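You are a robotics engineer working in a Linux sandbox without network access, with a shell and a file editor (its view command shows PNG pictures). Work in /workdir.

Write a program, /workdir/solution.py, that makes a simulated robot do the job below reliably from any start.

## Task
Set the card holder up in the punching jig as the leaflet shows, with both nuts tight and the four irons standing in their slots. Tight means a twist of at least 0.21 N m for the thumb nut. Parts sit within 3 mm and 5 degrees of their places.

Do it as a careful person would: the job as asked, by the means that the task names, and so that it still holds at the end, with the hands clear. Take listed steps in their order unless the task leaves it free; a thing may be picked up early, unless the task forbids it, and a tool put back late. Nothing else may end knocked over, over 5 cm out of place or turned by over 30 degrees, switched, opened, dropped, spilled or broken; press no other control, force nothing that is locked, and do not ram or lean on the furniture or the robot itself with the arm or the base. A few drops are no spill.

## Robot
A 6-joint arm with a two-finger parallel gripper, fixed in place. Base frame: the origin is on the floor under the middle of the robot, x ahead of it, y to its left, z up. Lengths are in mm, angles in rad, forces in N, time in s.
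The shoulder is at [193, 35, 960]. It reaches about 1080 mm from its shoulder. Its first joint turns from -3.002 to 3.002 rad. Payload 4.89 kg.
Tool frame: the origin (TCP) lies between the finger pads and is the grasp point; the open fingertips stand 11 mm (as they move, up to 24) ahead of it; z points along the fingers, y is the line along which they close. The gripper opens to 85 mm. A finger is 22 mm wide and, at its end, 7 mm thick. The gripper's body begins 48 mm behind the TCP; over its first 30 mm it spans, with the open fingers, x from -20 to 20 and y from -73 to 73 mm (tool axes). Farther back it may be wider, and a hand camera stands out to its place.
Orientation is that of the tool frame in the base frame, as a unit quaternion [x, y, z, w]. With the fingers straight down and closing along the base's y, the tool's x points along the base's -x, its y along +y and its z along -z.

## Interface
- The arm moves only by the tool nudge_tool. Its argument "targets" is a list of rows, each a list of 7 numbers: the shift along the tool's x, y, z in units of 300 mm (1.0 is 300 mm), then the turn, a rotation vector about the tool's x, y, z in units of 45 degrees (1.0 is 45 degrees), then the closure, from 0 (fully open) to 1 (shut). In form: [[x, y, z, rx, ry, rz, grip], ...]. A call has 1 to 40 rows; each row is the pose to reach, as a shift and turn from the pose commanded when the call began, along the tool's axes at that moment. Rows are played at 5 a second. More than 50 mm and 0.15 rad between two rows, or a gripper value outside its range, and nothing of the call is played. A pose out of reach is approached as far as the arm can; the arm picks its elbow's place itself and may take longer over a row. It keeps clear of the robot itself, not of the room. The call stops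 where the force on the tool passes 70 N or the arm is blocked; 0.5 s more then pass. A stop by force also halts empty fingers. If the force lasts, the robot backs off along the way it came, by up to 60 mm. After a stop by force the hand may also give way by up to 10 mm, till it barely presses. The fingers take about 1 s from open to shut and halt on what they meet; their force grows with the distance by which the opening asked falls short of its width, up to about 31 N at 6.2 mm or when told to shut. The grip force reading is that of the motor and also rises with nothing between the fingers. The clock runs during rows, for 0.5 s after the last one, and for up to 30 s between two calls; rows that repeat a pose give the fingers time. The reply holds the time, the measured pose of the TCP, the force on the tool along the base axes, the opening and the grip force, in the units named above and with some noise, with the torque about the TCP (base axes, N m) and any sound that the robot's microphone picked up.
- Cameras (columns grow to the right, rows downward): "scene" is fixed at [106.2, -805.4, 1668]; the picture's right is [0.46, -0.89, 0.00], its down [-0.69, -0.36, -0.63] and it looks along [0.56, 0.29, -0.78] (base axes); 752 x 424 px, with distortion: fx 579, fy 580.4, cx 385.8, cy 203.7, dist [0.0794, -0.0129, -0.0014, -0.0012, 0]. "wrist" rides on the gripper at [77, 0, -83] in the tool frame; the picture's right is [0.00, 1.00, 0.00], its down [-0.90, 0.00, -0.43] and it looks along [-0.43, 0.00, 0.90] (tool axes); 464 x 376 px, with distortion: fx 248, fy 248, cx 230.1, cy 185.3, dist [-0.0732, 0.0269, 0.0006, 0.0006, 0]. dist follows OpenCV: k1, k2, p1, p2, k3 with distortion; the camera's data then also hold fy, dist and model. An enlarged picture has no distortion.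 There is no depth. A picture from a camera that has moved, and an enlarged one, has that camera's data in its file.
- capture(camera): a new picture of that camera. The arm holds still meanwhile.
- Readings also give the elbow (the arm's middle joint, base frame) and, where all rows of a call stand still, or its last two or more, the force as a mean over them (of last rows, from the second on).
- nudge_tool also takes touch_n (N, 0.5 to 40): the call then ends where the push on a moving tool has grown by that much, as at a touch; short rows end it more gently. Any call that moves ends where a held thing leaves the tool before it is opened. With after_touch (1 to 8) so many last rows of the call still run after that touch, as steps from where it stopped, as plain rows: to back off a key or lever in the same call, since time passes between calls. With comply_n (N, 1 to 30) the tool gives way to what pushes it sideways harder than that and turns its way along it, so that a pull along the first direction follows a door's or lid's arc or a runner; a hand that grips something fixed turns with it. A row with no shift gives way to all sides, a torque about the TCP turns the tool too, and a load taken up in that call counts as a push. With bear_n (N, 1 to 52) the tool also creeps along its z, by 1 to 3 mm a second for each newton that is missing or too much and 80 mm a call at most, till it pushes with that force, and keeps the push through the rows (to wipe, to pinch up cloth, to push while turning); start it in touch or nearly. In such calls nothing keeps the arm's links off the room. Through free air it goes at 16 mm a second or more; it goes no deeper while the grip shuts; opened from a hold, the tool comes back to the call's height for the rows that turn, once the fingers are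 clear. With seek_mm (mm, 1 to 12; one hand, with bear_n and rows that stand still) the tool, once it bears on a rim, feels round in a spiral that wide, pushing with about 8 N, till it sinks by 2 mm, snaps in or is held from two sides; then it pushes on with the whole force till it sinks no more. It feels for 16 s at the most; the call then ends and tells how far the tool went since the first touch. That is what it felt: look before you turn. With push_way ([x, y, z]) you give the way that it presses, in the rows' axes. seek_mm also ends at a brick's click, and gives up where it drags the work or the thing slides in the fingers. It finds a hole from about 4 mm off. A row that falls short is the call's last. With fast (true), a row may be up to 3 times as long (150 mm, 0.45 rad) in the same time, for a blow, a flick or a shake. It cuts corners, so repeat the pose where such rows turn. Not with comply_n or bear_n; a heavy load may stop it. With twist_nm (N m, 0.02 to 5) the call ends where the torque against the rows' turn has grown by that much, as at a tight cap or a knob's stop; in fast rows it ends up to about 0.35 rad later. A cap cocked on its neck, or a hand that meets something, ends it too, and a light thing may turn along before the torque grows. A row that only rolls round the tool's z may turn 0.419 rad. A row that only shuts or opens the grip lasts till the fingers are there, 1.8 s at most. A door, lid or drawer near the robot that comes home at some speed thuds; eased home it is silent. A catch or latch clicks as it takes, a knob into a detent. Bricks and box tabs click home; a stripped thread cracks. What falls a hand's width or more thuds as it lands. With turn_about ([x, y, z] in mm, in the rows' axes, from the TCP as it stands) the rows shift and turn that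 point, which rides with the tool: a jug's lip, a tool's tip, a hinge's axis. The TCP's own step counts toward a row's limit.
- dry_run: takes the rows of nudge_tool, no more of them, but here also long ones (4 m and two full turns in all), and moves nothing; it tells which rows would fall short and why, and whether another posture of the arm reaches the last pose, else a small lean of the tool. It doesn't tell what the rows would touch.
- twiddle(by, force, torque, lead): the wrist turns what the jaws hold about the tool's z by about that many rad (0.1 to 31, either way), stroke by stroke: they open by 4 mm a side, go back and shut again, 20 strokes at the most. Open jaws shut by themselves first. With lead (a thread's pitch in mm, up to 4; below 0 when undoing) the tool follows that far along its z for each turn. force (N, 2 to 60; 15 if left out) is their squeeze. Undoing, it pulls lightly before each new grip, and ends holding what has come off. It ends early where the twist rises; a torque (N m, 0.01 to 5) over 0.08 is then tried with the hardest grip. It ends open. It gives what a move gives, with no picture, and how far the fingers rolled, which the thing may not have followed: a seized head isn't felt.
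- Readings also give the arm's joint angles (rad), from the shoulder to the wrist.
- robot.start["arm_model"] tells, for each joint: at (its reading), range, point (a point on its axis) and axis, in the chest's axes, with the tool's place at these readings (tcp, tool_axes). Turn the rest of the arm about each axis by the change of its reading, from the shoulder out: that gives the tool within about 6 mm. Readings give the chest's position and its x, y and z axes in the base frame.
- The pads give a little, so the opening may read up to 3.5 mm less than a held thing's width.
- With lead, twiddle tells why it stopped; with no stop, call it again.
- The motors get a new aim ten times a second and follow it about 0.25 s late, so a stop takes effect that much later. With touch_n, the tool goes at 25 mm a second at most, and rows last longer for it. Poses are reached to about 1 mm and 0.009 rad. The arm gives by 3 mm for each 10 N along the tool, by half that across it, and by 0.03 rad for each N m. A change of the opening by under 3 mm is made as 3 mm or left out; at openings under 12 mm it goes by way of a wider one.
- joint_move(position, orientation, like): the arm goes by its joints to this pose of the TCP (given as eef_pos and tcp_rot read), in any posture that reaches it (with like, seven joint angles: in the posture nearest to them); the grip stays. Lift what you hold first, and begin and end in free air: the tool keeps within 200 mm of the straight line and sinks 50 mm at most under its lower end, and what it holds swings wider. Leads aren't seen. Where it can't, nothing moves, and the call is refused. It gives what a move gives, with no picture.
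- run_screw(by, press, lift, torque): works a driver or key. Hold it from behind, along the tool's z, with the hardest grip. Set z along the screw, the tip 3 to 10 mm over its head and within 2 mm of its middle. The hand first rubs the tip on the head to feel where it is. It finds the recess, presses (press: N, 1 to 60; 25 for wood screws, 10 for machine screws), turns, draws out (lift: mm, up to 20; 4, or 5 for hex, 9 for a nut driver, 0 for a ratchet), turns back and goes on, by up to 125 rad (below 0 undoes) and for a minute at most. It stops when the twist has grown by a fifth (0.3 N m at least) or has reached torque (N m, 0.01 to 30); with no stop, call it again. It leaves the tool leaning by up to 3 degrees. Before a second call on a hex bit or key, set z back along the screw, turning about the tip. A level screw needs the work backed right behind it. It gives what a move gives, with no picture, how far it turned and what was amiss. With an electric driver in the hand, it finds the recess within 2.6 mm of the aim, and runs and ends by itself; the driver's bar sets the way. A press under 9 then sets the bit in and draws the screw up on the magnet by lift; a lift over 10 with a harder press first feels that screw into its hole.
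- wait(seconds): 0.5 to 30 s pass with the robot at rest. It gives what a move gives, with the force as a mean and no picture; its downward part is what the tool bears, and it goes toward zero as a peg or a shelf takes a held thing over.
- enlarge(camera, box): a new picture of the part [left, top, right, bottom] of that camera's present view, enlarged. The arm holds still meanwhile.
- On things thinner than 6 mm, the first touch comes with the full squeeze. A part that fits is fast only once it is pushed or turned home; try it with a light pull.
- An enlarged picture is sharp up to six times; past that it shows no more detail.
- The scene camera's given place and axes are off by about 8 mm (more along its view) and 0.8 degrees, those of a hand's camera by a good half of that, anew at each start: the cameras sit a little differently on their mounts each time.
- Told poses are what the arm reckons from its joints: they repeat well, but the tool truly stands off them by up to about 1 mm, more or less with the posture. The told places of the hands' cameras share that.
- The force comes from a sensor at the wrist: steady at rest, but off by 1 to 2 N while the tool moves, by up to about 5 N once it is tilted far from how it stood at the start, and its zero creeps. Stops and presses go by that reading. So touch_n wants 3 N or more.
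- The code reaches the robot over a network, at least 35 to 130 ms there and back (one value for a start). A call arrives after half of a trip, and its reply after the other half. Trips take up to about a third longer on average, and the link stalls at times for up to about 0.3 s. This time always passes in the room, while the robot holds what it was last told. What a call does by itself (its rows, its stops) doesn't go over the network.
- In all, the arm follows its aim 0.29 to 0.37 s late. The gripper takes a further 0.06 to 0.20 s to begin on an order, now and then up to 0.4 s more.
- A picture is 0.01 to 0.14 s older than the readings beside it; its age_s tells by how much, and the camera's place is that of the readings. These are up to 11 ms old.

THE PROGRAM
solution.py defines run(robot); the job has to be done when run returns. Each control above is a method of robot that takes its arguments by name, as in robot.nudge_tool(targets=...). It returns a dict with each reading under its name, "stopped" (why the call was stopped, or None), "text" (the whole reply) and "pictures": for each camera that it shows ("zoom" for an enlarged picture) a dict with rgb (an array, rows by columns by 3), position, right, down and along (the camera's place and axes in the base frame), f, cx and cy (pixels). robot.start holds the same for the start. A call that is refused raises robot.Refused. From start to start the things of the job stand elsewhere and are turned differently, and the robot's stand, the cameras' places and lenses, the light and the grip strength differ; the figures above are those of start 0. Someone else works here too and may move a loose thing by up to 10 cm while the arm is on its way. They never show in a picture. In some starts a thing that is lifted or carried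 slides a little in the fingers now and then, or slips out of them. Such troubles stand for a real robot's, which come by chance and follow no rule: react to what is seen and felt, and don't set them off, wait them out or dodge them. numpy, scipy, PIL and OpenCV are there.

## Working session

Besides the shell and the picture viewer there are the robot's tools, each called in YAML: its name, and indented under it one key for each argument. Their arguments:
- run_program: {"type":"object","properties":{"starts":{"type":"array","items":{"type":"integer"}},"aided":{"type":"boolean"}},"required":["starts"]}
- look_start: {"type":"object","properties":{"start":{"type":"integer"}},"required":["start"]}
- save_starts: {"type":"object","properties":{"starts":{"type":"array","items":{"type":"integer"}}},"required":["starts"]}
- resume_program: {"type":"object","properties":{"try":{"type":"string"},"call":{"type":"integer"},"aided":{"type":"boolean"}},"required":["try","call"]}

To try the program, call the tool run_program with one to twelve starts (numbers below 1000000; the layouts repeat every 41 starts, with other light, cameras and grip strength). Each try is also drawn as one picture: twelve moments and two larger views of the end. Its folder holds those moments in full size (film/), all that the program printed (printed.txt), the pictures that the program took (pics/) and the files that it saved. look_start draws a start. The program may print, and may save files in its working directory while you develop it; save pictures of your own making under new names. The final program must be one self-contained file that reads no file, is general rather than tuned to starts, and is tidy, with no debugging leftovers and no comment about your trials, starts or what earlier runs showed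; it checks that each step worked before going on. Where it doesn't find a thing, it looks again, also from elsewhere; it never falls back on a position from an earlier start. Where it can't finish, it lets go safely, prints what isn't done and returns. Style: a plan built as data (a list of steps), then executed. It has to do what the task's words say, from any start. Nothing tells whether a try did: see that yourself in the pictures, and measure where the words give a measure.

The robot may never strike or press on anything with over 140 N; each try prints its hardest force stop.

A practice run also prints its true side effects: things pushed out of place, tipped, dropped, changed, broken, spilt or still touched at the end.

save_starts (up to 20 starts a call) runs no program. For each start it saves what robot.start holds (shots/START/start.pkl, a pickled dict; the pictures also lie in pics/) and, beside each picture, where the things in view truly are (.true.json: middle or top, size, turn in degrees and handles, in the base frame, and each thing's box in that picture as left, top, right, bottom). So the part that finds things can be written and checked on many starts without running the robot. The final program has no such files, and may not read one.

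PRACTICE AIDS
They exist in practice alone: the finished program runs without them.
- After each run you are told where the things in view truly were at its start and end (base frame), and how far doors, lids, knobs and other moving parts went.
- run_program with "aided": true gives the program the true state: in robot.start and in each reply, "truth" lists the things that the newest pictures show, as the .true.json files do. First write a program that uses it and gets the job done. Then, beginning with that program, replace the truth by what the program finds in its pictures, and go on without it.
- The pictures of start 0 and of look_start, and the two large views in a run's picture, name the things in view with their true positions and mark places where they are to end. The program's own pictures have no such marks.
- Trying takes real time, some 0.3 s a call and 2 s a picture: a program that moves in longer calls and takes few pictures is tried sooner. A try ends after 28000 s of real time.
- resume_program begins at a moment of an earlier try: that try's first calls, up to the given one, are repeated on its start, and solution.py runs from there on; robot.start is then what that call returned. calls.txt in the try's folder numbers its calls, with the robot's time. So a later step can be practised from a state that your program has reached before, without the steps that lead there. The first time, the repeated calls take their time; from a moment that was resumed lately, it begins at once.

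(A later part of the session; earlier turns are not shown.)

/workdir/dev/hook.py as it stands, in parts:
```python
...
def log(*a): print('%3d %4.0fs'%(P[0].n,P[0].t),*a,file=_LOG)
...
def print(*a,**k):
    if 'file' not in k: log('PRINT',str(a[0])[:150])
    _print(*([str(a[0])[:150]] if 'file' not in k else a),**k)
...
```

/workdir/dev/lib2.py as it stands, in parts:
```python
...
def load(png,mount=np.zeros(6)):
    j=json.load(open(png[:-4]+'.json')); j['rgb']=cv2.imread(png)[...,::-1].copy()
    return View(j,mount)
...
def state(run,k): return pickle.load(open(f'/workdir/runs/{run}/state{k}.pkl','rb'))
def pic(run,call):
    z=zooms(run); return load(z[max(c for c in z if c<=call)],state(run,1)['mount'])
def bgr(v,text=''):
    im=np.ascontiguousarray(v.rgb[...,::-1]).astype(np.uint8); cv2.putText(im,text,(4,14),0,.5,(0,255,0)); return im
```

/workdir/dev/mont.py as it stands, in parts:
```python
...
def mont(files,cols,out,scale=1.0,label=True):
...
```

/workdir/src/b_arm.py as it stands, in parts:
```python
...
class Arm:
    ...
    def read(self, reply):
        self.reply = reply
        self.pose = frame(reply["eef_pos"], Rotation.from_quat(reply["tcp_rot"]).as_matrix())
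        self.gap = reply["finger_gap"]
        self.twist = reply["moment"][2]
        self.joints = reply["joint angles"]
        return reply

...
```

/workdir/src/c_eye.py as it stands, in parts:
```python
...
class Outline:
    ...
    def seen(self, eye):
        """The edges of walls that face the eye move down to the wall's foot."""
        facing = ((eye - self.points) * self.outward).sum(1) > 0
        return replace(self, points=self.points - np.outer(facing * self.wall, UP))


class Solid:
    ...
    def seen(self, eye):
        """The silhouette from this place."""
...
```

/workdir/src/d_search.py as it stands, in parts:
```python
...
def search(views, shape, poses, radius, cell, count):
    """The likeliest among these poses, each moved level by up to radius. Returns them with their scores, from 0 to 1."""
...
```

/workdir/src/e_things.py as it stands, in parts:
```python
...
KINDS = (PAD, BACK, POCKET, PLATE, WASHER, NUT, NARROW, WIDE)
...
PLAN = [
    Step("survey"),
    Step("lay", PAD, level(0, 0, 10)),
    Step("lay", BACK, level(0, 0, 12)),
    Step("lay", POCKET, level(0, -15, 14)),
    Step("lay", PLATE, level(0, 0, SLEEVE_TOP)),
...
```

View /workdir/start0/pics/000_scene.png

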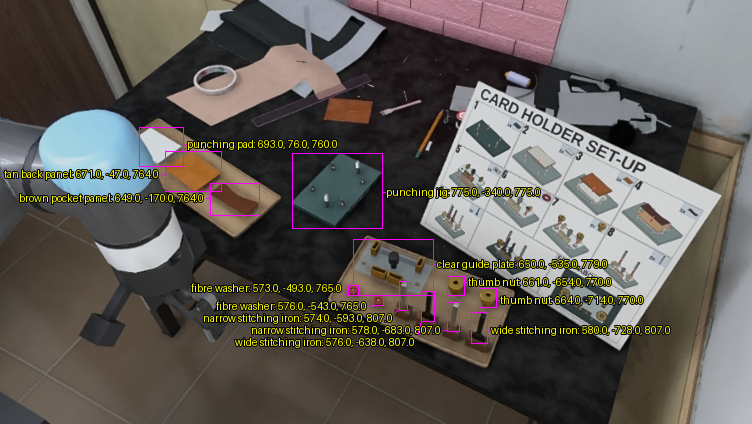

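```bash
cd /workdir && cat runs/027_start8/log.txt | cut -c1-200; ls runs/027_start8
```

```text
  0    0s STEP 0 survey the bench (real 0s)
 13   19s fixtures [-111.8 636.4 754.4 y169.1 t0.0] [221.2 700.1 752.4 y9.3 t0.0] [482.7 594.8 757.3 y-0.2 t0.0]
 36   57s survey [-0.8 -4.5 -9.6 -4.4 -4.4 -2.7] leat[-108.2 630.0 761.9 y-10.8 t0.0] punc[220.6 692.6 763.9 y9.5 t0.0] iron[479.6 588.3 761.9 y-0.1 t0.0] T[0.4 0.4 0.1] y0 t0
 36   57s STEP 1 lay the punching pad (real 39s)
 40   64s  found [-231.3 653.5 765.3 y-8.8 t0.0] 1.00 T[ 0.3  1.5 -0.3] y-0 t0
 51   83s  held  steady[0.7 0.3 -0.2 y-0.0 t0.1]0.98 slid[0.5 0.3 -0.4 y-0.0 t0.3]0.98 gap 64.0 T[ 1.  -0.2 -1. ] y0 t0
 54   92s  insert short 0.3 [0.5 0.6] [0.4, -0.2, 0.6]
 58   95s  placed [0.8 0.4 0.3 y0.1 t0.0] 0.90 T[1.  0.5 0.1] y1 t0
 58   95s STEP 2 lay the tan back panel (real 66s)
 63  104s  found [-108.2 630.1 765.5 y-12.9 t0.0] 1.00 T[ 0.2  0.9 -0.5] y-0 t0
 74  122s  held  steady[1.0 0.8 0.3 y-0.0 t0.3]0.89 slid[0.1 0.7 0.1 y0.1 t0.2]0.51 gap 68.0 T[ 0.9  0.4 -0.6] y0 t0
 78  132s  insert short 0.6 [0.4 0.2] [0.0, 0.2, 0.6]
 82  135s  placed [0.6 0.3 0.8 y0.1 t0.0] 0.90 T[1.1 0.5 0.1] y1 t0
 82  135s STEP 3 lay the brown pocket panel (real 102s)
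 85  139s  found [13.5 607.3 765.1 y-7.9 t0.0] 0.94 T[ 0.5 -0.3 -0.1] y-0 t0
 95  153s  held  steady[-0.3 0.0 -0.0 y0.3 t0.5]0.78 slid[-0.2 0.0 -0.3 y0.2 t0.7]0.82 gap 31.2 T[ 0.6 -0.  -0.5] y-0 t0
103  169s  insert short 2.1 [-0.1  0.4] [1.0, -0.4, 1.3]
107  172s  placed [0.3 0.6 0.3 y0.0 t0.0] 0.88 T[0.5 1.3 0.1] y-1 t0
107  172s STEP 4 lay the clear guide plate (real 135s)
112  179s  found [409.6 617.1 785.9 y-0.0 t0.0] 0.62 T[ 0.4  2.9 -2.8] y0 t0
124  196s  held  steady[-0.7 2.2 0.1 y-0.0 t0.8]0.85 slid[-0.5 0.2 0.9 y-0.3 t5.7]0.37 gap 19.6 T[ 1.   1.  -2.5] y0 t0
131  210s  insert short 0.6 [0.3 0.3] [0.4, -0.6, 0.9]
135  213s  placed [0.2 0.1 0.4 y0.1 t0.0] 0.65 T[ 0.3  0.6 -1.9] y0 t0
135  213s STEP 5 lay the left fibre washer (real 166s)
140  220s  found [364.9 544.9 766.7 y-0.1 t0.0] 1.00 T[0.1 0.1 0.3] y0 t0
150  235s  held  steady[-0.1 0.9 -0.1 y0.0 t0.2]0.79 slid[0.1 0.9 -0.3 y0.0 t0.5]0.79 gap 18.1 T[1.5 0.2 0. ] y-30 t0
154  244s  insert short 0.9 [0.1 0. ] [0.6, -0.5, 1.5]
158  247s  placed [-0.1 -0.1 -0.4 y0.0 t0.0] 0.72 T[ 0.9  0.1 -0.4] y-30 t0
158  247s STEP 6 lay the right fibre washer (real 200s)
158  247s  grasp unease 4.1 lean 0.12 wrist 0.3
164  255s  found [414.6 545.1 766.5 y-0.1 t0.0] 1.00 T[ 0.4 -0.1  0.5] y0 t0
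176  274s  held  steady[0.3 0.3 -0.1 y-0.0 t0.2]0.78 slid[0.1 0.3 0.1 y-0.0 t0.7]0.78 gap 18.1 T[ 0.4 -0.4  0.8] y-29 t0
179  281s  insert short 0.8 [0.2 0.1] [0.2, -0.8, 1.2]
183  284s  placed [-0.2 -0.1 -0.5 y-0.0 t0.0] 0.73 T[ 1.4 -0.2 -0.4] y-30 t0
183  284s STEP 7 start the left thumb nut (real 237s)
188  292s  found [528.7 624.5 786.4 y-0.1 t0.0] 0.77 T[ 1.3  0.5 -0.4] y0 t0
202  314s  held  steady[0.2 0.8 -0.1 y-0.0 t2.2]0.64 slid[-0.1 0.8 0.2 y-0.0 t2.4]0.63 gap 27.2 T[ 0.8  1.1 -0.6] y-14 t0
209  325s  insert short -0.7 [-0.3 -0.5] [0.0, -0.4, 0.7]
213  328s  placed [-1.4 0.2 0.5 y-0.0 t0.0] 0.93 T[ 0.2 -0.2 -0.7] y-14 t0
213  328s STEP 8 screw down the left thumb nut (real 271s)
217  331s  nut rise 6.9 0.71 0.71 0.71
225  398s  nut rise 3.7 0.68 0.69 0.69
237  472s  nut rise 0.9 0.77 0.77 0.18
240  514s    STOP twiddle the twist at the wrist rose to the torque asked for [169.3, 670.5, 829.9]
240  514s    MOMENT [0.06, 0.0, 0.04] 41.6 0.1
244  518s  nut rise -0.7 0.74 0.74 0.07
244  518s STEP 9 start the right thumb nut (real 519s)
249  525s  found [588.8 624.7 786.3 y-0.1 t0.0] 0.79 T[ 1.2  0.3 -0.3] y0 t0
258  540s  held  steady[0.4 1.1 0.1 y-0.0 t1.9]0.66 slid[-0.1 1.1 0.7 y-0.0 t2.2]0.65 gap 26.8 T[ 0.6 -0.2  0.7] y-15 t0
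264  550s  insert short -0.3 [-0.2 -0.2] [-0.1, -0.4, 0.6]
268  553s  placed [-1.6 0.1 0.9 y0.0 t0.0] 0.94 T[ 0.1 -0.1 -0.7] y-14 t0
268  553s STEP 10 screw down the right thumb nut (real 554s)
272  556s  nut rise 7.2 0.67 0.67 0.67
281  624s  nut rise 3.9 0.64 0.65 0.64
289  692s  nut rise 1.0 0.78 0.81 0.19
292  724s    STOP twiddle the twist at the wrist rose to the torque asked for [277.0, 688.2, 830.7]
292  724s    MOMENT [0.09, 0.13, 0.04] 41.6 0.0
296  731s  nut rise -0.1 0.78 0.81 0.02
296  731s STEP 11 tighten the left thumb nut (real 806s)
300  734s  nut rise -0.9 0.67 0.67 0.07
305  744s    STOP nudge_tool stopped in row 6: the torque grew by the amount asked; the commanded p [169.6, 670.2, 829.6]
305  744s    MOMENT [0.09, 0.05, -0.17] 27.2 32.2
307  747s STEP 12 tighten the right thumb nut (real 824s)
311  750s  nut rise 0.0 0.84 0.84 0.07
317  763s    STOP nudge_tool stopped in row 11: the torque grew by the amount asked; the commanded  [277.0, 687.9, 829.9]
317  763s    MOMENT [0.19, -0.02, -0.05] 27.2 33.3
319  766s STEP 13 stand the left narrow stitching iron (real 848s)
323  772s  found [464.1 539.8 860.1 y-0.5 t0.0] 1.00 T[ 0.9  1.2 -0.1] y0 t1
334  792s  held  steady[-0.3 1.1 0.0 y-0.0 t0.5]1.00 slid[-0.1 1.1 -0.3 y-0.0 t0.4]1.00 gap 8.0 T[ 0.9  0.6 -0.6] y-0 t0
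338  795s  held  steady[-0.4 -0.2 0.0 y0.0 t0.0]1.00 slid[0.0 -0.2 -0.4 y0.0 t0.1]1.00 gap 8.0 T[ 0.1  0.7 -0.4] y0 t0
343  807s  insert short 0.4 [0.4 0.4] [0.8, -0.8, 0.8]
347  810s  placed [-0.2 -3.0 -0.1 y-0.0 t0.0] 1.00 T[2.4 0.9 0.1] y-0 t2
347  810s STEP 14 stand the right narrow stitching iron (real 884s)
350  816s  found [554.1 539.1 859.9 y-0.3 t0.0] 1.00 T[0.9 0.9 0.1] y0 t1
360  834s  held  steady[-0.6 1.2 0.0 y-0.0 t0.4]1.00 slid[-0.0 1.2 -0.7 y-0.0 t0.3]1.00 gap 8.0 T[0.2 1.3 0.4] y0 t0
364  837s  held  steady[0.4 0.1 0.0 y-0.0 t0.1]1.00 slid[-0.0 0.1 0.5 y0.0 t0.1]1.00 gap 8.0 T[ 0.6  1.  -0.1] y0 t0
369  849s  insert short -0.1 [0.1 0.3] [0.8, -1.1, 4.4]
373  852s  placed [-0.2 2.9 -0.1 y0.0 t0.0] 1.00 T[-0.3  0.9  0.1] y-0 t2
373  852s STEP 15 stand the left wide stitching iron (real 922s)
376  858s  found [509.2 538.2 860.1 y-0.2 t0.0] 1.00 T[ 0.8  1.8 -0.1] y0 t1
385  873s  held  steady[-0.4 0.1 -0.0 y-0.0 t0.5]0.85 slid[-0.1 0.1 -0.3 y-0.0 t0.4]0.85 gap 8.0 T[ 0.7  0.1 -0.1] y-0 t0
389  877s  held  steady[-0.2 0.4 0.0 y0.0 t0.2]0.75 slid[0.0 0.4 -0.2 y0.0 t0.3]0.77 gap 8.0 T[ 0.8 -0.   0.5] y-0 t0
392  885s  insert short -0.4 [0.4 0.6] [0.7, -1.7, 3.5]
396  888s  placed [-0.6 -2.8 0.2 y-0.8 t0.0] 1.00 T[ 0.4 -0.4 -0.9] y-0 t2
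396  888s STEP 16 stand the right wide stitching iron (real 952s)
400  895s  found [599.0 536.5 859.9 y-0.1 t0.0] 0.87 T[1.  1.5 0.1] y0 t1
410  913s  held  steady[-0.3 0.2 -0.0 y-0.0 t0.3]0.93 slid[-0.0 0.2 -0.3 y-0.0 t0.2]0.93 gap 8.0 T[ 1.   0.7 -0.3] y-0 t0
414  918s  held  steady[-0.0 -0.3 -0.0 y0.0 t0.2]0.83 slid[0.0 -0.3 -0.1 y0.0 t0.2]0.83 gap 8.0 T[ 0.3  0.3 -0.5] y-0 t0
419  930s  insert short -0.5 [0.4 0.3] [0.1, -1.4, 4.1]
423  933s  placed [-0.2 -2.1 -0.1 y-0.6 t0.0] 0.94 T[ 1.1 -0.7 -0.9] y-0 t1
424  936s END real 991s
calls.txt
film
film.png
log.txt
pics
printed.txt
solution.py
state0.pkl
state1.pkl
state10.pkl
state11.pkl
state12.pkl
state13.pkl
state14.pkl
state15.pkl
state16.pkl
state2.pkl
state3.pkl
state4.pkl
state5.pkl
state6.pkl
state7.pkl
state8.pkl
state9.pkl
```

```bash
cd /workdir && sed -n '/STEP 13/,$p' runs/027_start18/log.txt | cut -c1-200 | head -70; nproc; free -g
```

```text
330  782s STEP 13 stand the left narrow stitching iron (real 885s)
334  788s  found [566.6 -516.4 860.0 y-90.2 t0.0] 1.00 T[ 1.4  0.4 -0. ] y0 t1
343  804s  held  steady[-1.2 0.2 0.0 y-0.0 t0.5]0.95 slid[-0.0 0.3 -1.2 y-0.0 t0.3]0.95 gap 8.2 T[ 0.3  0.3 -0.6] y0 t0
347  807s  held  steady[0.3 -0.2 0.0 y0.0 t0.2]0.94 slid[-0.0 -0.3 0.4 y0.0 t0.1]0.94 gap 8.2 T[0.1 0.9 0.1] y0 t0
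360  827s   settle 11 [ 0.22 -0.07]
361  833s  insert short 0.3 [ 0.2 -0.1] [0.3, 0.2, 1.2]
365  836s  placed [0.2 -3.9 -0.0 y-0.0 t0.0] 1.00 T[ 0.7 -1.3  0.1] y0 t2
365  836s STEP 14 stand the right narrow stitching iron (real 932s)
368  841s  found [566.3 -606.3 860.0 y-90.0 t0.0] 1.00 T[ 1.7  0.3 -0. ] y0 t1
378  859s  held  steady[-1.0 -0.8 0.0 y-0.0 t0.5]0.76 slid[-0.0 -0.7 -1.1 y-0.0 t0.1]0.76 gap 8.2 T[0.9 0.3 0.1] y0 t0
382  862s  held  steady[0.2 -0.1 0.0 y0.0 t0.1]0.98 slid[-0.0 -0.1 0.3 y0.0 t0.1]0.98 gap 8.2 T[0.4 0.4 0.1] y0 t0
385  871s  insert short 0.1 [ 0.4 -0.2] [0.3, 0.9, 4.2]
389  875s  placed [-0.1 1.3 0.0 y0.3 t0.0] 1.00 T[0.7 0.9 0.1] y0 t1
389  875s STEP 15 stand the left wide stitching iron (real 967s)
392  880s  found [564.2 -561.4 860.0 y-90.1 t0.0] 1.00 T[1.8 0.4 0. ] y0 t1
401  896s  held  steady[-0.6 0.4 -0.0 y-0.0 t0.2]1.00 slid[0.0 0.4 -0.7 y0.0 t0.1]1.00 gap 8.2 T[0.9 0.4 0.1] y0 t0
405  899s  held  steady[0.5 -0.6 -0.0 y-0.0 t0.2]0.79 slid[-0.0 -0.6 0.5 y-0.0 t0.2]0.79 gap 8.2 T[1.  0.7 0.5] y0 t0
413  915s  insert short -0.4 [-0.1 -0.5] [-0.1, 0.4, 3.6]
417  919s  placed [-0.3 -1.8 -0.0 y-0.1 t0.0] 1.00 T[-0.4  0.1 -0.9] y-0 t1
417  919s STEP 16 stand the right wide stitching iron (real 1009s)
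421  926s  NOT FOUND [555.0 -639.9 859.9 y-91.0 t0.0] 0.49 T[  9.  -11.1   0.1] y1 t2
424  928s  NOT FOUND [568.8 -635.2 859.9 y-89.4 t0.0] 0.50 T[ -4.8 -15.8   0.1] y-1 t2
427  930s  found [570.6 -633.3 859.9 y-90.5 t0.0] 0.50 T[ -6.6 -17.7   0.1] y1 t2
430  937s PRINT stand the right wide stitching iron: the fingers missed the wide stitching iron
438  947s  study [570.6 -633.3 859.9 y-90.5 t0.0] -> [570.6 -633.3 859.9 y-90.5 t0.0] 0.00 T[ -6.6 -17.7   0.1] y1 t2
444  950s  leads 534,-600,t90 534,-567,t90 704,-736,t90 534,-628,t90 524,-651,t90
450  959s  study [534.6 -547.7 768.9 y-90.3 t90.0] -> [537.3 -543.0 756.2 y-92.6 t83.5] 0.28 T[ 28.6 -55.9  56.7] y3 t2
456  967s  study [534.6 -514.4 768.9 y-90.3 t90.0] -> [537.1 -509.0 756.2 y101.2 t94.0] 0.34 T[ 28.2 -89.6  47.1] y-11 t2
462  975s  study [713.7 -684.7 768.9 y-101.1 t90.0] -> [720.3 -710.6 755.2 y-132.6 t88.0] 0.25 T[-146.8  111.2   53.7] y43 t2
468  984s  study [534.6 -575.7 768.9 y-90.3 t90.0] -> [537.4 -563.2 756.1 y86.0 t94.6] 0.28 T[ 27.9 -35.5  46.7] y4 t2
473  991s  study [527.9 -598.6 768.9 y-94.6 t90.0] -> [538.3 -577.9 737.4 y86.1 t107.0] 0.26 T[ 27.7 -22.9  54.2] y4 t2
479  997s  leads 710,-726,t90 693,-530,t90 693,-579,t90 704,-758,t90 713,-739,t90
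485 1006s  study [700.9 -778.0 768.9 y79.6 t90.0] -> [701.4 -806.7 753.2 y100.8 t86.9] 0.24 T[-150.1  104.9   56.6] y-11 t2
490 1013s  study [693.3 -582.9 768.9 y90.3 t90.0] -> [691.1 -563.2 760.2 y-122.5 t92.7] 0.21 T[-126.4 -140.3   44.3] y32 t2
495 1020s  study [693.3 -526.4 768.9 y-90.3 t90.0] -> [686.6 -522.2 775.8 y-87.8 t83.4] 0.22 T[-124.2  -76.6   37.3] y-2 t2
501 1029s  study [717.5 -706.9 768.9 y-105.4 t90.0] -> [720.6 -713.2 754.3 y-151.1 t89.5] 0.23 T[-146.1  113.7   53.2] y61 t2
507 1037s  study [721.1 -687.0 761.9 y-8.9 t90.0] -> [720.9 -705.0 756.4 y59.7 t89.3] 0.18 T[-146.4  105.4   51.2] y30 t2
513 1043s  leads 534,-438,t90 533,-440,t90 534,-559,t90 611,-380,t90 712,-347,t90
519 1051s  study [536.6 -385.1 768.9 y-92.5 t90.0] -> [537.8 -381.7 755.1 y89.9 t95.4] 0.35 T[  27.8 -217.1   47. ] y0 t2
525 1060s  study [533.3 -492.2 768.9 y90.3 t90.0] -> [537.4 -489.0 756.1 y-86.4 t95.2] 0.39 T[  28.  -214.3   46.2] y-4 t2
531 1068s  study [534.6 -506.4 768.9 y-90.3 t90.0] -> [531.7 -521.7 756.5 y-85.2 t87.0] 0.26 T[ 31.4 -76.9  53.2] y-5 t2
536 1075s  study [663.9 -378.6 768.9 y-178.5 t90.0] -> [654.1 -374.2 770.9 y-177.7 t77.8] 0.32 T[ 88.2 132.6  70.1] y88 t1
540 1081s  study [659.5 -348.6 768.9 y2.2 t90.0] -> [662.0 -349.4 766.6 y-172.1 t95.6] 0.23 T[-23.2 104.   58.3] y82 t1
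546 1088s  leads 504,-533,t90 504,-578,t90 505,-638,t90 504,-663,t90 510,-577,t90
552 1097s  study [502.0 -585.5 768.9 y88.2 t90.0] -> [522.8 -605.5 784.0 y89.6 t76.8] 0.31 T[ 38.4 -96.5  35. ] y0 t2
557 1104s  study [503.9 -630.9 768.9 y90.3 t90.0] -> [521.0 -652.4 781.3 y86.4 t89.7] 0.41 T[ 43.9 -51.1  26.1] y4 t2
563 1112s  study [505.3 -585.1 768.9 y-90.3 t90.0] -> [521.8 -564.5 779.1 y92.2 t93.1] 0.31 T[ 43.4 -34.1  25.1] y-2 t2
568 1119s  study [503.9 -610.4 768.9 y-90.3 t90.0] -> [523.2 -597.5 762.9 y84.5 t93.8] 0.38 T[42.2 -1.1 40.6] y5 t2
574 1127s  study [506.7 -629.4 761.9 y176.0 t90.0] -> [524.7 -629.0 773.3 y-86.8 t84.3] 0.38 T[ 37.5 -74.2  39. ] y-3 t2
580 1133s  leads 700,-758,t90 693,-785,t90 517,-788,t90 705,-758,t90 716,-911,t90
586 1142s  study [690.2 -810.0 768.9 y79.6 t90.0] -> [701.2 -812.1 774.1 y68.4 t86.6] 0.34 T[-148.2  109.9   36.1] y22 t2
592 1150s  study [681.6 -836.3 768.9 y77.4 t90.0] -> [697.8 -819.7 755.3 y-107.5 t93.6] 0.16 T[-141.9  117.    48.4] y18 t2
598 1159s  study [517.3 -840.2 768.9 y90.3 t90.0] -> [524.7 -852.4 750.5 y-94.3 t95.2] 0.45 T[ 41.  149.1  51.7] y4 t2
603 1166s  study [716.9 -706.5 761.9 y-13.2 t90.0] -> [720.5 -713.1 754.6 y70.0 t88.5] 0.18 T[-146.5  113.6   53.7] y20 t2
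609 1175s  study [663.5 -908.7 768.9 y-2.2 t90.0] -> [663.5 -908.7 768.9 y-2.2 t90.0] 0.00 T[-151.9  259.7   38.1] y-88 t2
615 1182s  leads 533,-628,t90 533,-595,t90 533,-623,t90 702,-758,t90 705,-734,t90
621 1192s  study [533.3 -680.2 768.9 y90.3 t90.0] -> [531.0 -675.3 759.6 y91.5 t84.0] 0.37 T[ 31.3 -27.9  52.9] y-2 t2
627 1199s  study [566.5 -650.7 859.9 y-89.9 t0.0] -> [566.5 -650.7 859.9 y-89.9 t0.0] 0.00 T[-2.5 -0.3  0.1] y-0 t2
633 1207s  study [691.4 -276.1 882.9 y-90.0 t0.0] -> [691.4 -276.1 882.9 y-90.0 t0.0] 0.00 T[-0.4 32.1 -0.9] y-0 t1
633 1207s PRINT stand the right wide stitching iron: the wide stitching iron is not to be found
641 1218s  study [570.6 -633.3 859.9 y-90.5 t0.0] -> [570.6 -633.3 859.9 y-90.5 t0.0] 0.00 T[ -6.6 -17.7   0.1] y1 t2
647 1222s  leads 534,-546,t90 534,-608,t90 704,-740,t90 534,-628,t90 524,-651,t90
652 1229s  study [534.6 -493.1 768.9 y-90.3 t90.0] -> [537.6 -496.0 755.6 y101.6 t94.8] 0.23 T[  28.  -102.7   47. ] y-12 t2
657 1236s  study [534.6 -555.7 768.9 y-90.3 t90.0] -> [530.7 -535.6 777.7 y-89.7 t85.8] 0.22 T[ 32.2 -63.1  33.2] y-0 t2
663 1245s  study [694.2 -791.4 768.9 y79.6 t90.0] -> [699.6 -814.9 753.6 y174.1 t90.1] 0.24 T[-146.5  112.5   53.4] y-84 t2
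668 1252s  study [534.6 -575.7 768.9 y-90.3 t90.0] -> [537.1 -555.3 758.8 y-97.2 t84.2] 0.24 T[ 28.6 -43.5  53.5] y7 t2
674 1261s  study [527.9 -598.6 768.9 y-94.6 t90.0] -> [538.7 -578.2 736.8 y88.7 t107.1] 0.26 T[ 27.3 -22.6  54.7] y1 t2
680 1266s  leads 710,-726,t90 693,-578,t90 693,-528,t90 704,-758,t90 713,-739,t90
686 1275s  study [700.9 -778.0 768.9 y79.6 t90.0] -> [700.7 -803.5 755.0 y122.5 t88.6] 0.20 T[-148.5  101.3   53.3] y-32 t2
692 1283s  study [693.3 -525.1 768.9 y-90.3 t90.0] -> [692.1 -514.7 759.0 y89.9 t95.5] 0.30 T[-126.3  -84.    42.9] y0 t2
2
               total        used        free      shared  buff/cache   available
Mem:               3           0           3           0           0           3
Swap:              0           0           0
```

```bash
cd /workdir && for s in 1 4 5 8 14 18; do echo == $s; sed -n '/STEP 4 /,/STEP 5 /p' runs/027_start$s/log.txt | grep placed | cut -c1-120; done; for s in 4 5; do echo == $s; sed -n '/STEP 13/,$p' runs/027_start$s/log.txt | grep -v 'study\|leads\|settle' | cut -c1-150 | head -50; done
```

```text
== 1
== 4
120  189s  placed [0.4 -0.2 -0.1 y0.0 t0.0] 0.92 T[-0.2 -0.9 -1.9] y0 t0
== 5
159  246s  placed [0.5 -0.5 0.1 y-0.1 t0.0] 0.63 T[ 0.3 -1.8 -1.8] y-0 t0
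== 8
135  213s  placed [0.2 0.1 0.4 y0.1 t0.0] 0.65 T[ 0.3  0.6 -1.9] y0 t0
== 14
130  216s  placed [-0.2 0.3 0.1 y0.1 t0.0] 0.51 T[ 1.2 -1.  -2.7] y0 t0
== 18
140  218s  placed [0.3 0.0 0.0 y0.1 t0.0] 0.84 T[ 0.3  0.5 -1.9] y-0 t0
== 4
423  963s STEP 13 stand the left narrow stitching iron (real 1170s)
427  969s  found [533.1 -645.9 860.0 y-91.4 t0.0] 1.00 T[ 0.9 -0.1  0. ] y0 t1
436  986s  glance punching jig 0.61 [0.1 1.2 0.0 y-0.0 t0.0]
437  986s  held SLID steady[1.8 0.1 0.0 y0.0 t1.8]0.94 slid[0.2 -0.0 1.7 y0.0 t1.0]0.94 gap 8.1 T[ 0.2 -0.9 -1.8] y-0 t1
441  989s  held  steady[-0.1 0.3 0.0 y0.0 t0.0]0.90 slid[0.0 0.3 -0.1 y-0.0 t0.1]0.90 gap 8.1 T[-0.1 -1.5 -1.5] y-0 t1
444  998s  insert short 1.8 [-0.   0.4] [0.4, 0.6, 0.3]
448 1001s  placed [0.1 2.4 0.2 y-0.5 t0.0] 1.00 T[-0.7 -0.4  0.1] y-0 t2
448 1001s STEP 14 stand the right narrow stitching iron (real 1206s)
451 1006s  found [530.8 -735.8 860.0 y-91.3 t0.0] 1.00 T[ 1.2 -0.2  0. ] y0 t1
462 1026s  held SLID steady[2.2 0.1 0.0 y0.0 t1.8]0.95 slid[0.2 -0.1 2.0 y0.0 t1.0]0.90 gap 8.1 T[-0.2 -1.2 -1.6] y-0 t1
466 1029s  held  steady[0.4 0.0 0.0 y-0.0 t0.2]0.75 slid[0.0 -0.0 0.4 y-0.0 t0.1]0.77 gap 8.1 T[ 0.5 -1.6 -2.1] y-0 t1
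473 1044s  insert short 2.0 [-0.   0.2] [-0.1, 0.6, 0.5]
477 1047s  placed [-0.2 -4.2 0.3 y0.3 t0.0] 1.00 T[ 2.1 -0.5  0.1] y-0 t2
477 1047s STEP 15 stand the left wide stitching iron (real 1250s)
480 1052s  found [531.3 -690.9 860.0 y-91.5 t0.0] 1.00 T[ 0.7 -0.1  0. ] y1 t1
489 1068s  held  steady[-0.1 -0.1 -0.0 y-0.0 t0.5]0.92 slid[-0.0 -0.1 -0.2 y-0.0 t0.5]0.95 gap 8.1 T[-0.1 -0.1 -0.5] y-0 t0
493 1071s  held  steady[0.6 0.5 -0.0 y-0.0 t0.3]0.75 slid[0.0 0.5 0.6 y0.0 t0.2]0.79 gap 8.1 T[-0.9 -0.5  0.8] y-0 t0
498 1083s  insert short -0.4 [0.3 0.1] [-0.7, -0.1, 0.9]
502 1086s  placed [-0.3 -3.8 -0.0 y-0.6 t0.0] 0.81 T[-1.1 -2.  -0.9] y-0 t2
502 1086s STEP 16 stand the right wide stitching iron (real 1286s)
502 1086s  grasp unease 1.8 lean 0.12 wrist 0.4
506 1091s  NOT FOUND [529.2 -780.2 859.9 y-91.3 t0.0] 0.81 T[-0.2 -0.8  0.1] y0 t1
512 1098s  grasp unease 3.3 lean 0.18 wrist 0.5
515 1102s  found [527.8 -781.8 859.0 y-93.0 t4.4] 0.75 T[ 3.  -2.8  0.9] y2 t1
525 1119s  held  steady[-0.3 0.4 -0.1 y-0.0 t3.5]0.95 slid[-0.7 0.4 0.2 y-0.0 t3.7]0.94 gap 8.1 T[-1.2 -0.2  0.2] y-0 t4
529 1124s  held  steady[0.5 0.1 -0.0 y-0.0 t0.3]0.70 slid[0.0 0.1 0.4 y-0.0 t0.1]0.75 gap 8.1 T[-1.4 -0.9  0.9] y-0 t0
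532 1133s  insert short -1.4 [0.7 0.2] [-0.1, 0.2, 3.7]
536 1136s PRINT stand the right wide stitching iron: the wide stitching iron does not sit in its place
555 1157s  grasp unease 23.4 lean 1.05 wrist 2.1
555 1157s  grasp unease 16.9 lean 0.00 wrist -0.9
557 1164s  found [525.3 -505.8 750.8 y16.2 t85.7] 0.56 T[ 41.5 123.4  83.1] y-25 t2
559 1168s PRINT stand the right wide stitching iron: the fingers met something on their way down
599 1218s  grasp unease 32.4 lean 1.05 wrist 2.6
599 1218s  grasp unease 22.1 lean 0.30 wrist -0.7
603 1229s  found [608.2 -382.8 808.6 y-3.2 t85.2] 0.56 T[-7.8 -0.9 25.8] y-6 t3
605 1232s PRINT stand the right wide stitching iron: the fingers met something on their way down
659 1302s  grasp unease 30.9 lean 0.45 wrist -0.8
659 1302s  grasp unease 18.0 lean 0.00 wrist -0.9
661 1308s  found [656.2 -510.4 753.4 y177.3 t83.0] 0.56 T[ 14.9 123.2  83. ] y-6 t3
664 1313s PRINT stand the right wide stitching iron: the fingers met something on their way down
672 1323s  grasp unease 30.9 lean 0.45 wrist -0.7
672 1323s  grasp unease 17.3 lean 0.00 wrist -0.9
674 1330s  found [657.0 -510.6 752.8 y152.7 t84.4] 0.56 T[ 14.3 123.3  82.3] y18 t3
677 1335s PRINT stand the right wide stitching iron: the fingers met something on their way down
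807 1504s  grasp unease 29.5 lean 0.60 wrist -0.7
807 1504s  grasp unease 16.9 lean 0.00 wrist -0.9
809 1511s  found [631.1 -510.4 750.0 y161.5 t84.9] 0.56 T[ 40.1 122.9  84.6] y10 t3
812 1516s PRINT stand the right wide stitching iron: the fingers met something on their way down
814 1519s PRINT Not done: stand the right wide stitching iron
815 1523s END real 1671s
== 5
353  836s STEP 13 stand the left narrow stitching iron (real 943s)
358  843s  found [478.7 -458.9 859.8 y-86.4 t0.0] 1.00 T[ 1.3 -0.1  0.2] y0 t1
367  858s  held  steady[0.1 0.4 -0.0 y-0.0 t0.5]0.98 slid[-0.1 0.4 0.2 y-0.0 t0.5]0.98 gap 8.1 T[-0.1 -0.4  0.7] y0 t0
371  861s  held  steady[-0.1 -0.3 0.0 y0.0 t0.1]0.94 slid[0.0 -0.3 -0.1 y0.0 t0.1]0.94 gap 8.1 T[ 1.  -0.7 -0.1] y0 t0
379  878s  insert short 0.0 [0.2 0.3] [-0.9, 0.3, 0.1]
383  881s  placed [0.6 -6.2 -0.2 y0.3 t0.0] 1.00 T[ 2.6 -0.3  0.2] y0 t4
383  881s STEP 14 stand the right narrow stitching iron (real 981s)
386  886s  found [483.9 -549.1 859.9 y-86.5 t0.0] 1.00 T[1.1 0.1 0.1] y0 t1
395  902s  held  steady[-0.9 -0.1 -0.0 y-0.0 t0.3]1.00 slid[0.0 -0.1 -1.0 y0.0 t0.3]1.00 gap 8.1 T[ 0.  -1.   0.4] y-0 t0
399  905s  held  steady[0.5 0.4 0.0 y0.0 t0.2]0.85 slid[-0.1 0.4 0.6 y0.0 t0.3]0.87 gap 8.1 T[-0.1 -0.5  0.2] y-0 t0
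404  917s  insert short -0.0 [0.2 0.2] [0.1, 1.0, 0.4]
408  920s  placed [0.2 -2.1 0.3 y0.2 t0.0] 0.94 T[ 1.4 -0.6  0.2] y0 t1
408  920s STEP 15 stand the left wide stitching iron (real 1015s)
411  925s  found [480.3 -504.1 859.9 y-86.8 t0.0] 1.00 T[1.7 0.1 0.1] y1 t1
421  942s  held  steady[0.3 1.3 -0.0 y-0.0 t0.2]0.96 slid[-0.1 1.3 0.4 y-0.0 t0.4]0.96 gap 8.1 T[ 0.3 -0.2  0.3] y-0 t0
425  945s  held  steady[-0.6 -0.2 -0.0 y-0.0 t0.0]0.81 slid[0.1 -0.1 -0.7 y0.0 t0.2]0.81 gap 8.1 T[0.1 0.1 0.1] y0 t0
433  961s  insert short -0.4 [ 0.4 -0.2] [-0.7, 0.8, 0.0]
437  964s  placed [-0.2 -2.5 -0.1 y-0.2 t0.0] 1.00 T[ 0.3 -1.9 -0.8] y0 t1
437  964s STEP 16 stand the right wide stitching iron (real 1054s)
441  970s  found [483.8 -593.2 859.7 y-86.5 t0.0] 0.56 T[ 2.2 -0.8  0.3] y-1 t1
450  987s  held  steady[0.5 0.7 0.0 y-0.0 t0.4]0.93 slid[-0.1 0.6 0.7 y-0.0 t0.5]0.93 gap 8.1 T[-0.1 -0.2  0.9] y-1 t0
454  992s  held  steady[-0.2 -0.2 -0.0 y0.0 t0.0]0.77 slid[0.0 -0.2 -0.3 y0.0 t0.1]0.77 gap 8.1 T[ 0.2 -0.8  0.6] y-1 t0
461 1006s  insert short -0.9 [ 0.5 -0.2] [-1.3, 1.2, 3.5]
465 1010s PRINT stand the right wide stitching iron: the wide stitching iron does not sit in its place
473 1020s  grasp unease 4.7 lean 0.13 wrist -0.5
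476 1024s  found [659.3 -243.8 880.3 y-4.9 t7.7] 0.50 T[ 5.7 -5.1  1.2] y-3 t2
486 1040s  held  steady[-2.1 -0.9 -0.0 y-0.0 t1.8]0.28 slid[0.1 -1.0 -3.1 y-0.0 t0.7]0.15 gap 8.1 T[10.3 -3.3  1.2] y-1 t1
490 1045s  held SLID steady[1.4 -1.5 0.1 y-0.0 t1.1]0.33 slid[0.1 -0.5 1.4 y0.0 t0.6]0.30 gap 8.1 T[10.  -3.7  0. ] y-1 t1
496 1054s  insert short 25.9 [ 0.4 -0.3] [-0.6, 0.2, 0.5]
500 1058s  held  steady[-1.0 0.2 0.0 y-0.0 t1.4]0.22 slid[0.5 0.5 -1.1 y-0.0 t2.2]0.16 gap 8.1 T[12.7 -3.5 -1. ] y-0 t1
504 1064s  held  steady[0.2 -0.2 -0.1 y-0.0 t1.2]0.36 slid[-0.3 -0.1 0.4 y0.0 t1.4]0.34 gap 8.1 T[11.6 -3.6 -0.2] y-0 t4
515 1081s  insert short 25.5 [-0.  -0.1] [-0.5, 0.2, 0.1]
520 1085s  held  steady[-1.0 -0.1 -0.0 y-0.0 t0.5]0.24 slid[0.0 -0.1 -1.4 y-0.0 t0.5]0.24 gap 8.1 T[11.9 -3.9 -0.4] y-0 t2
524 1091s  held SLID steady[-1.5 -0.0 0.1 y-0.0 t0.9]0.39 slid[0.8 0.1 1.3 y-0.0 t3.5]0.34 gap 8.1 T[14.9 -4.9 -1.5] y-0 t2
531 1102s  insert short 26.5 [0.4 0.4] [-0.1, 1.0, 0.6]
536 1107s  held  steady[-1.1 0.9 -0.0 y-0.0 t1.8]0.35 slid[-0.7 0.7 -0.2 y0.0 t3.2]0.40 gap 8.1 T[15.6 -4.3 -1.6] y-0 t5
540 1112s  held  steady[0.4 0.1 0.1 y0.0 t1.2]0.35 slid[0.2 0.1 0.4 y0.0 t1.2]0.35 gap 8.1 T[16.8 -4.8 -1.3] y-0 t6
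544 1119s  insert short 26.4 [-0.2 -0.3] [0.2, 0.7, 0.8]
549 1123s  held SLID steady[-2.7 -0.9 -0.1 y-0.0 t1.8]0.45 slid[-0.1 -0.5 -2.5 y-0.0 t0.3]0.35 gap 8.1 T[16.5 -4.8  1.2] y-0 t6
553 1129s  held  steady[-0.5 -0.8 -0.0 y-0.0 t1.1]0.35 slid[0.1 1.3 0.3 y-0.0 t0.6]0.37 gap 8.1 T[16.7 -4.7  1.1] y-0 t6
560 1140s  insert short 24.0 [-0.1 -0.2] [-0.1, 0.6, 0.2]
566 1146s  held  steady[0.6 0.6 0.1 y-0.0 t1.8]0.24 slid[0.5 0.8 2.3 y-0.0 t2.6]0.28 gap 8.1 T[16.5 -4.6  1.1] y-0 t6
570 1152s  held  steady[0.9 -0.4 0.1 y0.0 t1.2]0.45 slid[0.2 -0.2 1.0 y0.0 t1.0]0.30 gap 8.1 T[16.2 -4.6  1.3] y-0 t7
576 1162s  insert short 23.9 [-0.1 -0.4] [-0.5, 0.7, 1.8]
582 1168s  held  steady[-0.4 -0.2 0.0 y0.0 t0.4]0.34 slid[0.1 -0.3 -0.4 y0.0 t0.6]0.33 gap 8.1 T[16.9 -4.4  1.3] y-0 t8
586 1173s  held SLID steady[-1.5 -0.8 -0.1 y0.0 t1.4]0.33 slid[-0.0 -0.4 -1.6 y0.0 t0.6]0.29 gap 8.1 T[17.4 -4.9  3.3] y-0 t8
590 1183s  insert short 2.4 [0.3 0.1] [0.0, 0.0, 0.7]
594 1186s  placed [-2.2 0.9 0.0 y1.6 t0.0] 0.37 T[29.2 -3.6  5.2] y-3 t6
595 1188s END real 1267s
```

```bash
cd /workdir && cat dev/v5.py | head -60; python3 - <<'E'
import pickle
d=pickle.load(open('/workdir/runs/026_start6/drops.pkl','rb'))
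print(type(d),len(d)); 
x=d[0] if isinstance(d,list) else d
def desc(x,dep=0):
    if isinstance(x,dict): return {k:desc(v,dep+1) for k,v in list(x.items())[:8]} if dep<2 else 'dict%s'%list(x)[:8]
    if isinstance(x,(list,tuple)): return [len(x),desc(x[0],dep+1)] if x and dep<3 else x if dep<3 else '..'
    return getattr(x,'shape',x)
print(desc(x))
E
du -sh runs; df -h /workdir | tail -1
```

```text
exec(open('/workdir/dev/lib2.py').read())
def rest(tilt,roll,h): return stepped(level(0,0,h/2),(0,0,0,0,tilt,0),(0,0,-h/2))@level(0,0,0,roll)
ims=[]
for s in (7,9,10,6):
    for d in pickle.load(open(f'runs/026_start{s}/drops.pkl','rb')):
        if not(d['close'] and d['truth'].get('tilt',0)>20): continue
        t0=time.time(); V=[view_of(x) for x in d['close']]; c=d['truth']['centre']
        if 'nut' in d['kind']: shape,h,R=NUT_BODY,31,[rest(math.pi,0,31)]; yaws=[0]
        else: shape,h=iron_body(7 if 'narrow' in d['kind'] else 11,ANY_STEP),105; R=[rest(math.pi/2,r,105) for r in (0,math.pi/2)]; yaws=np.arange(0,6.28,.04)
        poses=[p for r in R for p in swung(level(*c)@r,yaws,(0,0,-h/2))]
        L=search(V,shape,poses,8,1.2,2)
        p,sh=max((refine(V,shape,q,(4,4,4,.15,.15,.2 if h>50 else 0),r,(0,0,-h/2)) for q,_ in L for r in (3,6)),key=lambda f:f[1])
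        print(s,d['kind'][:6],'%.2f %.2f'%(L[0][1],sh),np.round(carry(p,(0,0,-h/2))-c,1),'tilt %.0f/%d'%(math.degrees(tilt_of(p)),d['truth']['tilt']),'roll %.2f %.2f'%tuple(p[2,:2]),'%.1fs'%(time.time()-t0))
        ims.append(draw(V[0],shape,p))
mont([ims[k] for k in (0,2,3,4,7,8,9,10)],4,'tmp/m.png',0.85)
<class 'list'> 6
{'kind': 'thumb nut', 'spot': (3,), 'tiles': [4, "dict['rgb', 'told', 'focal', 'centre', 'dist', 'camera', 'eye']"], 'close': [2, "dict['rgb', 'told', 'focal', 'centre', 'dist', 'camera', 'eye']"], 'truth': {'name': 'thumb nut', 'centre': [3, 666.0], 'size': [3, 28.0], 'yaw': -68.0, 'tilt': 180, 'foot_top_z': [2, 750.0]}, 'table': (), 'places': {'leather tray': (4, 4), 'punching jig': (4, 4), 'iron tray': (4, 4)}}
1.1G	runs
/dev/vda        252G  2.5G   79G   4% /
```

```bash
cd /workdir && cat > dev/w2.py <<'E'
exec(open('/workdir/dev/lib2.py').read())
def cases():
    for s in (4,5,8,18,14):
        run='027_start%d'%s; L=open(f'/workdir/runs/{run}/log.txt').read().split('\n'); step=0; seen=set()
        for l in L:
            m=re.search(r'STEP (\d+)',l)
            if m: step=int(m.group(1)); st=state(run,step) if step else None; continue
            if step<13: continue
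            c=int(l.split()[0]) if l else 0; S=PLAN[step]
            if ('found' in l or 'NOT FOUND' in l) and (step,'h') not in seen:
                seen.add((step,'h')); yield s,step,'home',S.kind,next(h for i,h,*_ in st['loose'] if KINDS[i] is S.kind),pic(run,c),l
            if (' placed' in l or 'does not sit' in l) and (step,'s') not in seen:
                seen.add((step,'s')); yield s,step,'seat',S.kind,st['places']['punching jig']@S.seat,pic(run,c),l
if __name__=='__main__':
    ims=[bgr(v,'%d %d %s'%(s,k,t)) for s,k,t,kind,g,v,l in cases() if k>=15 or s==4]
    print(len(ims)); mont(ims,5,'tmp/m.png',0.7)
E
python3 dev/w2.py
```

```text
19
```

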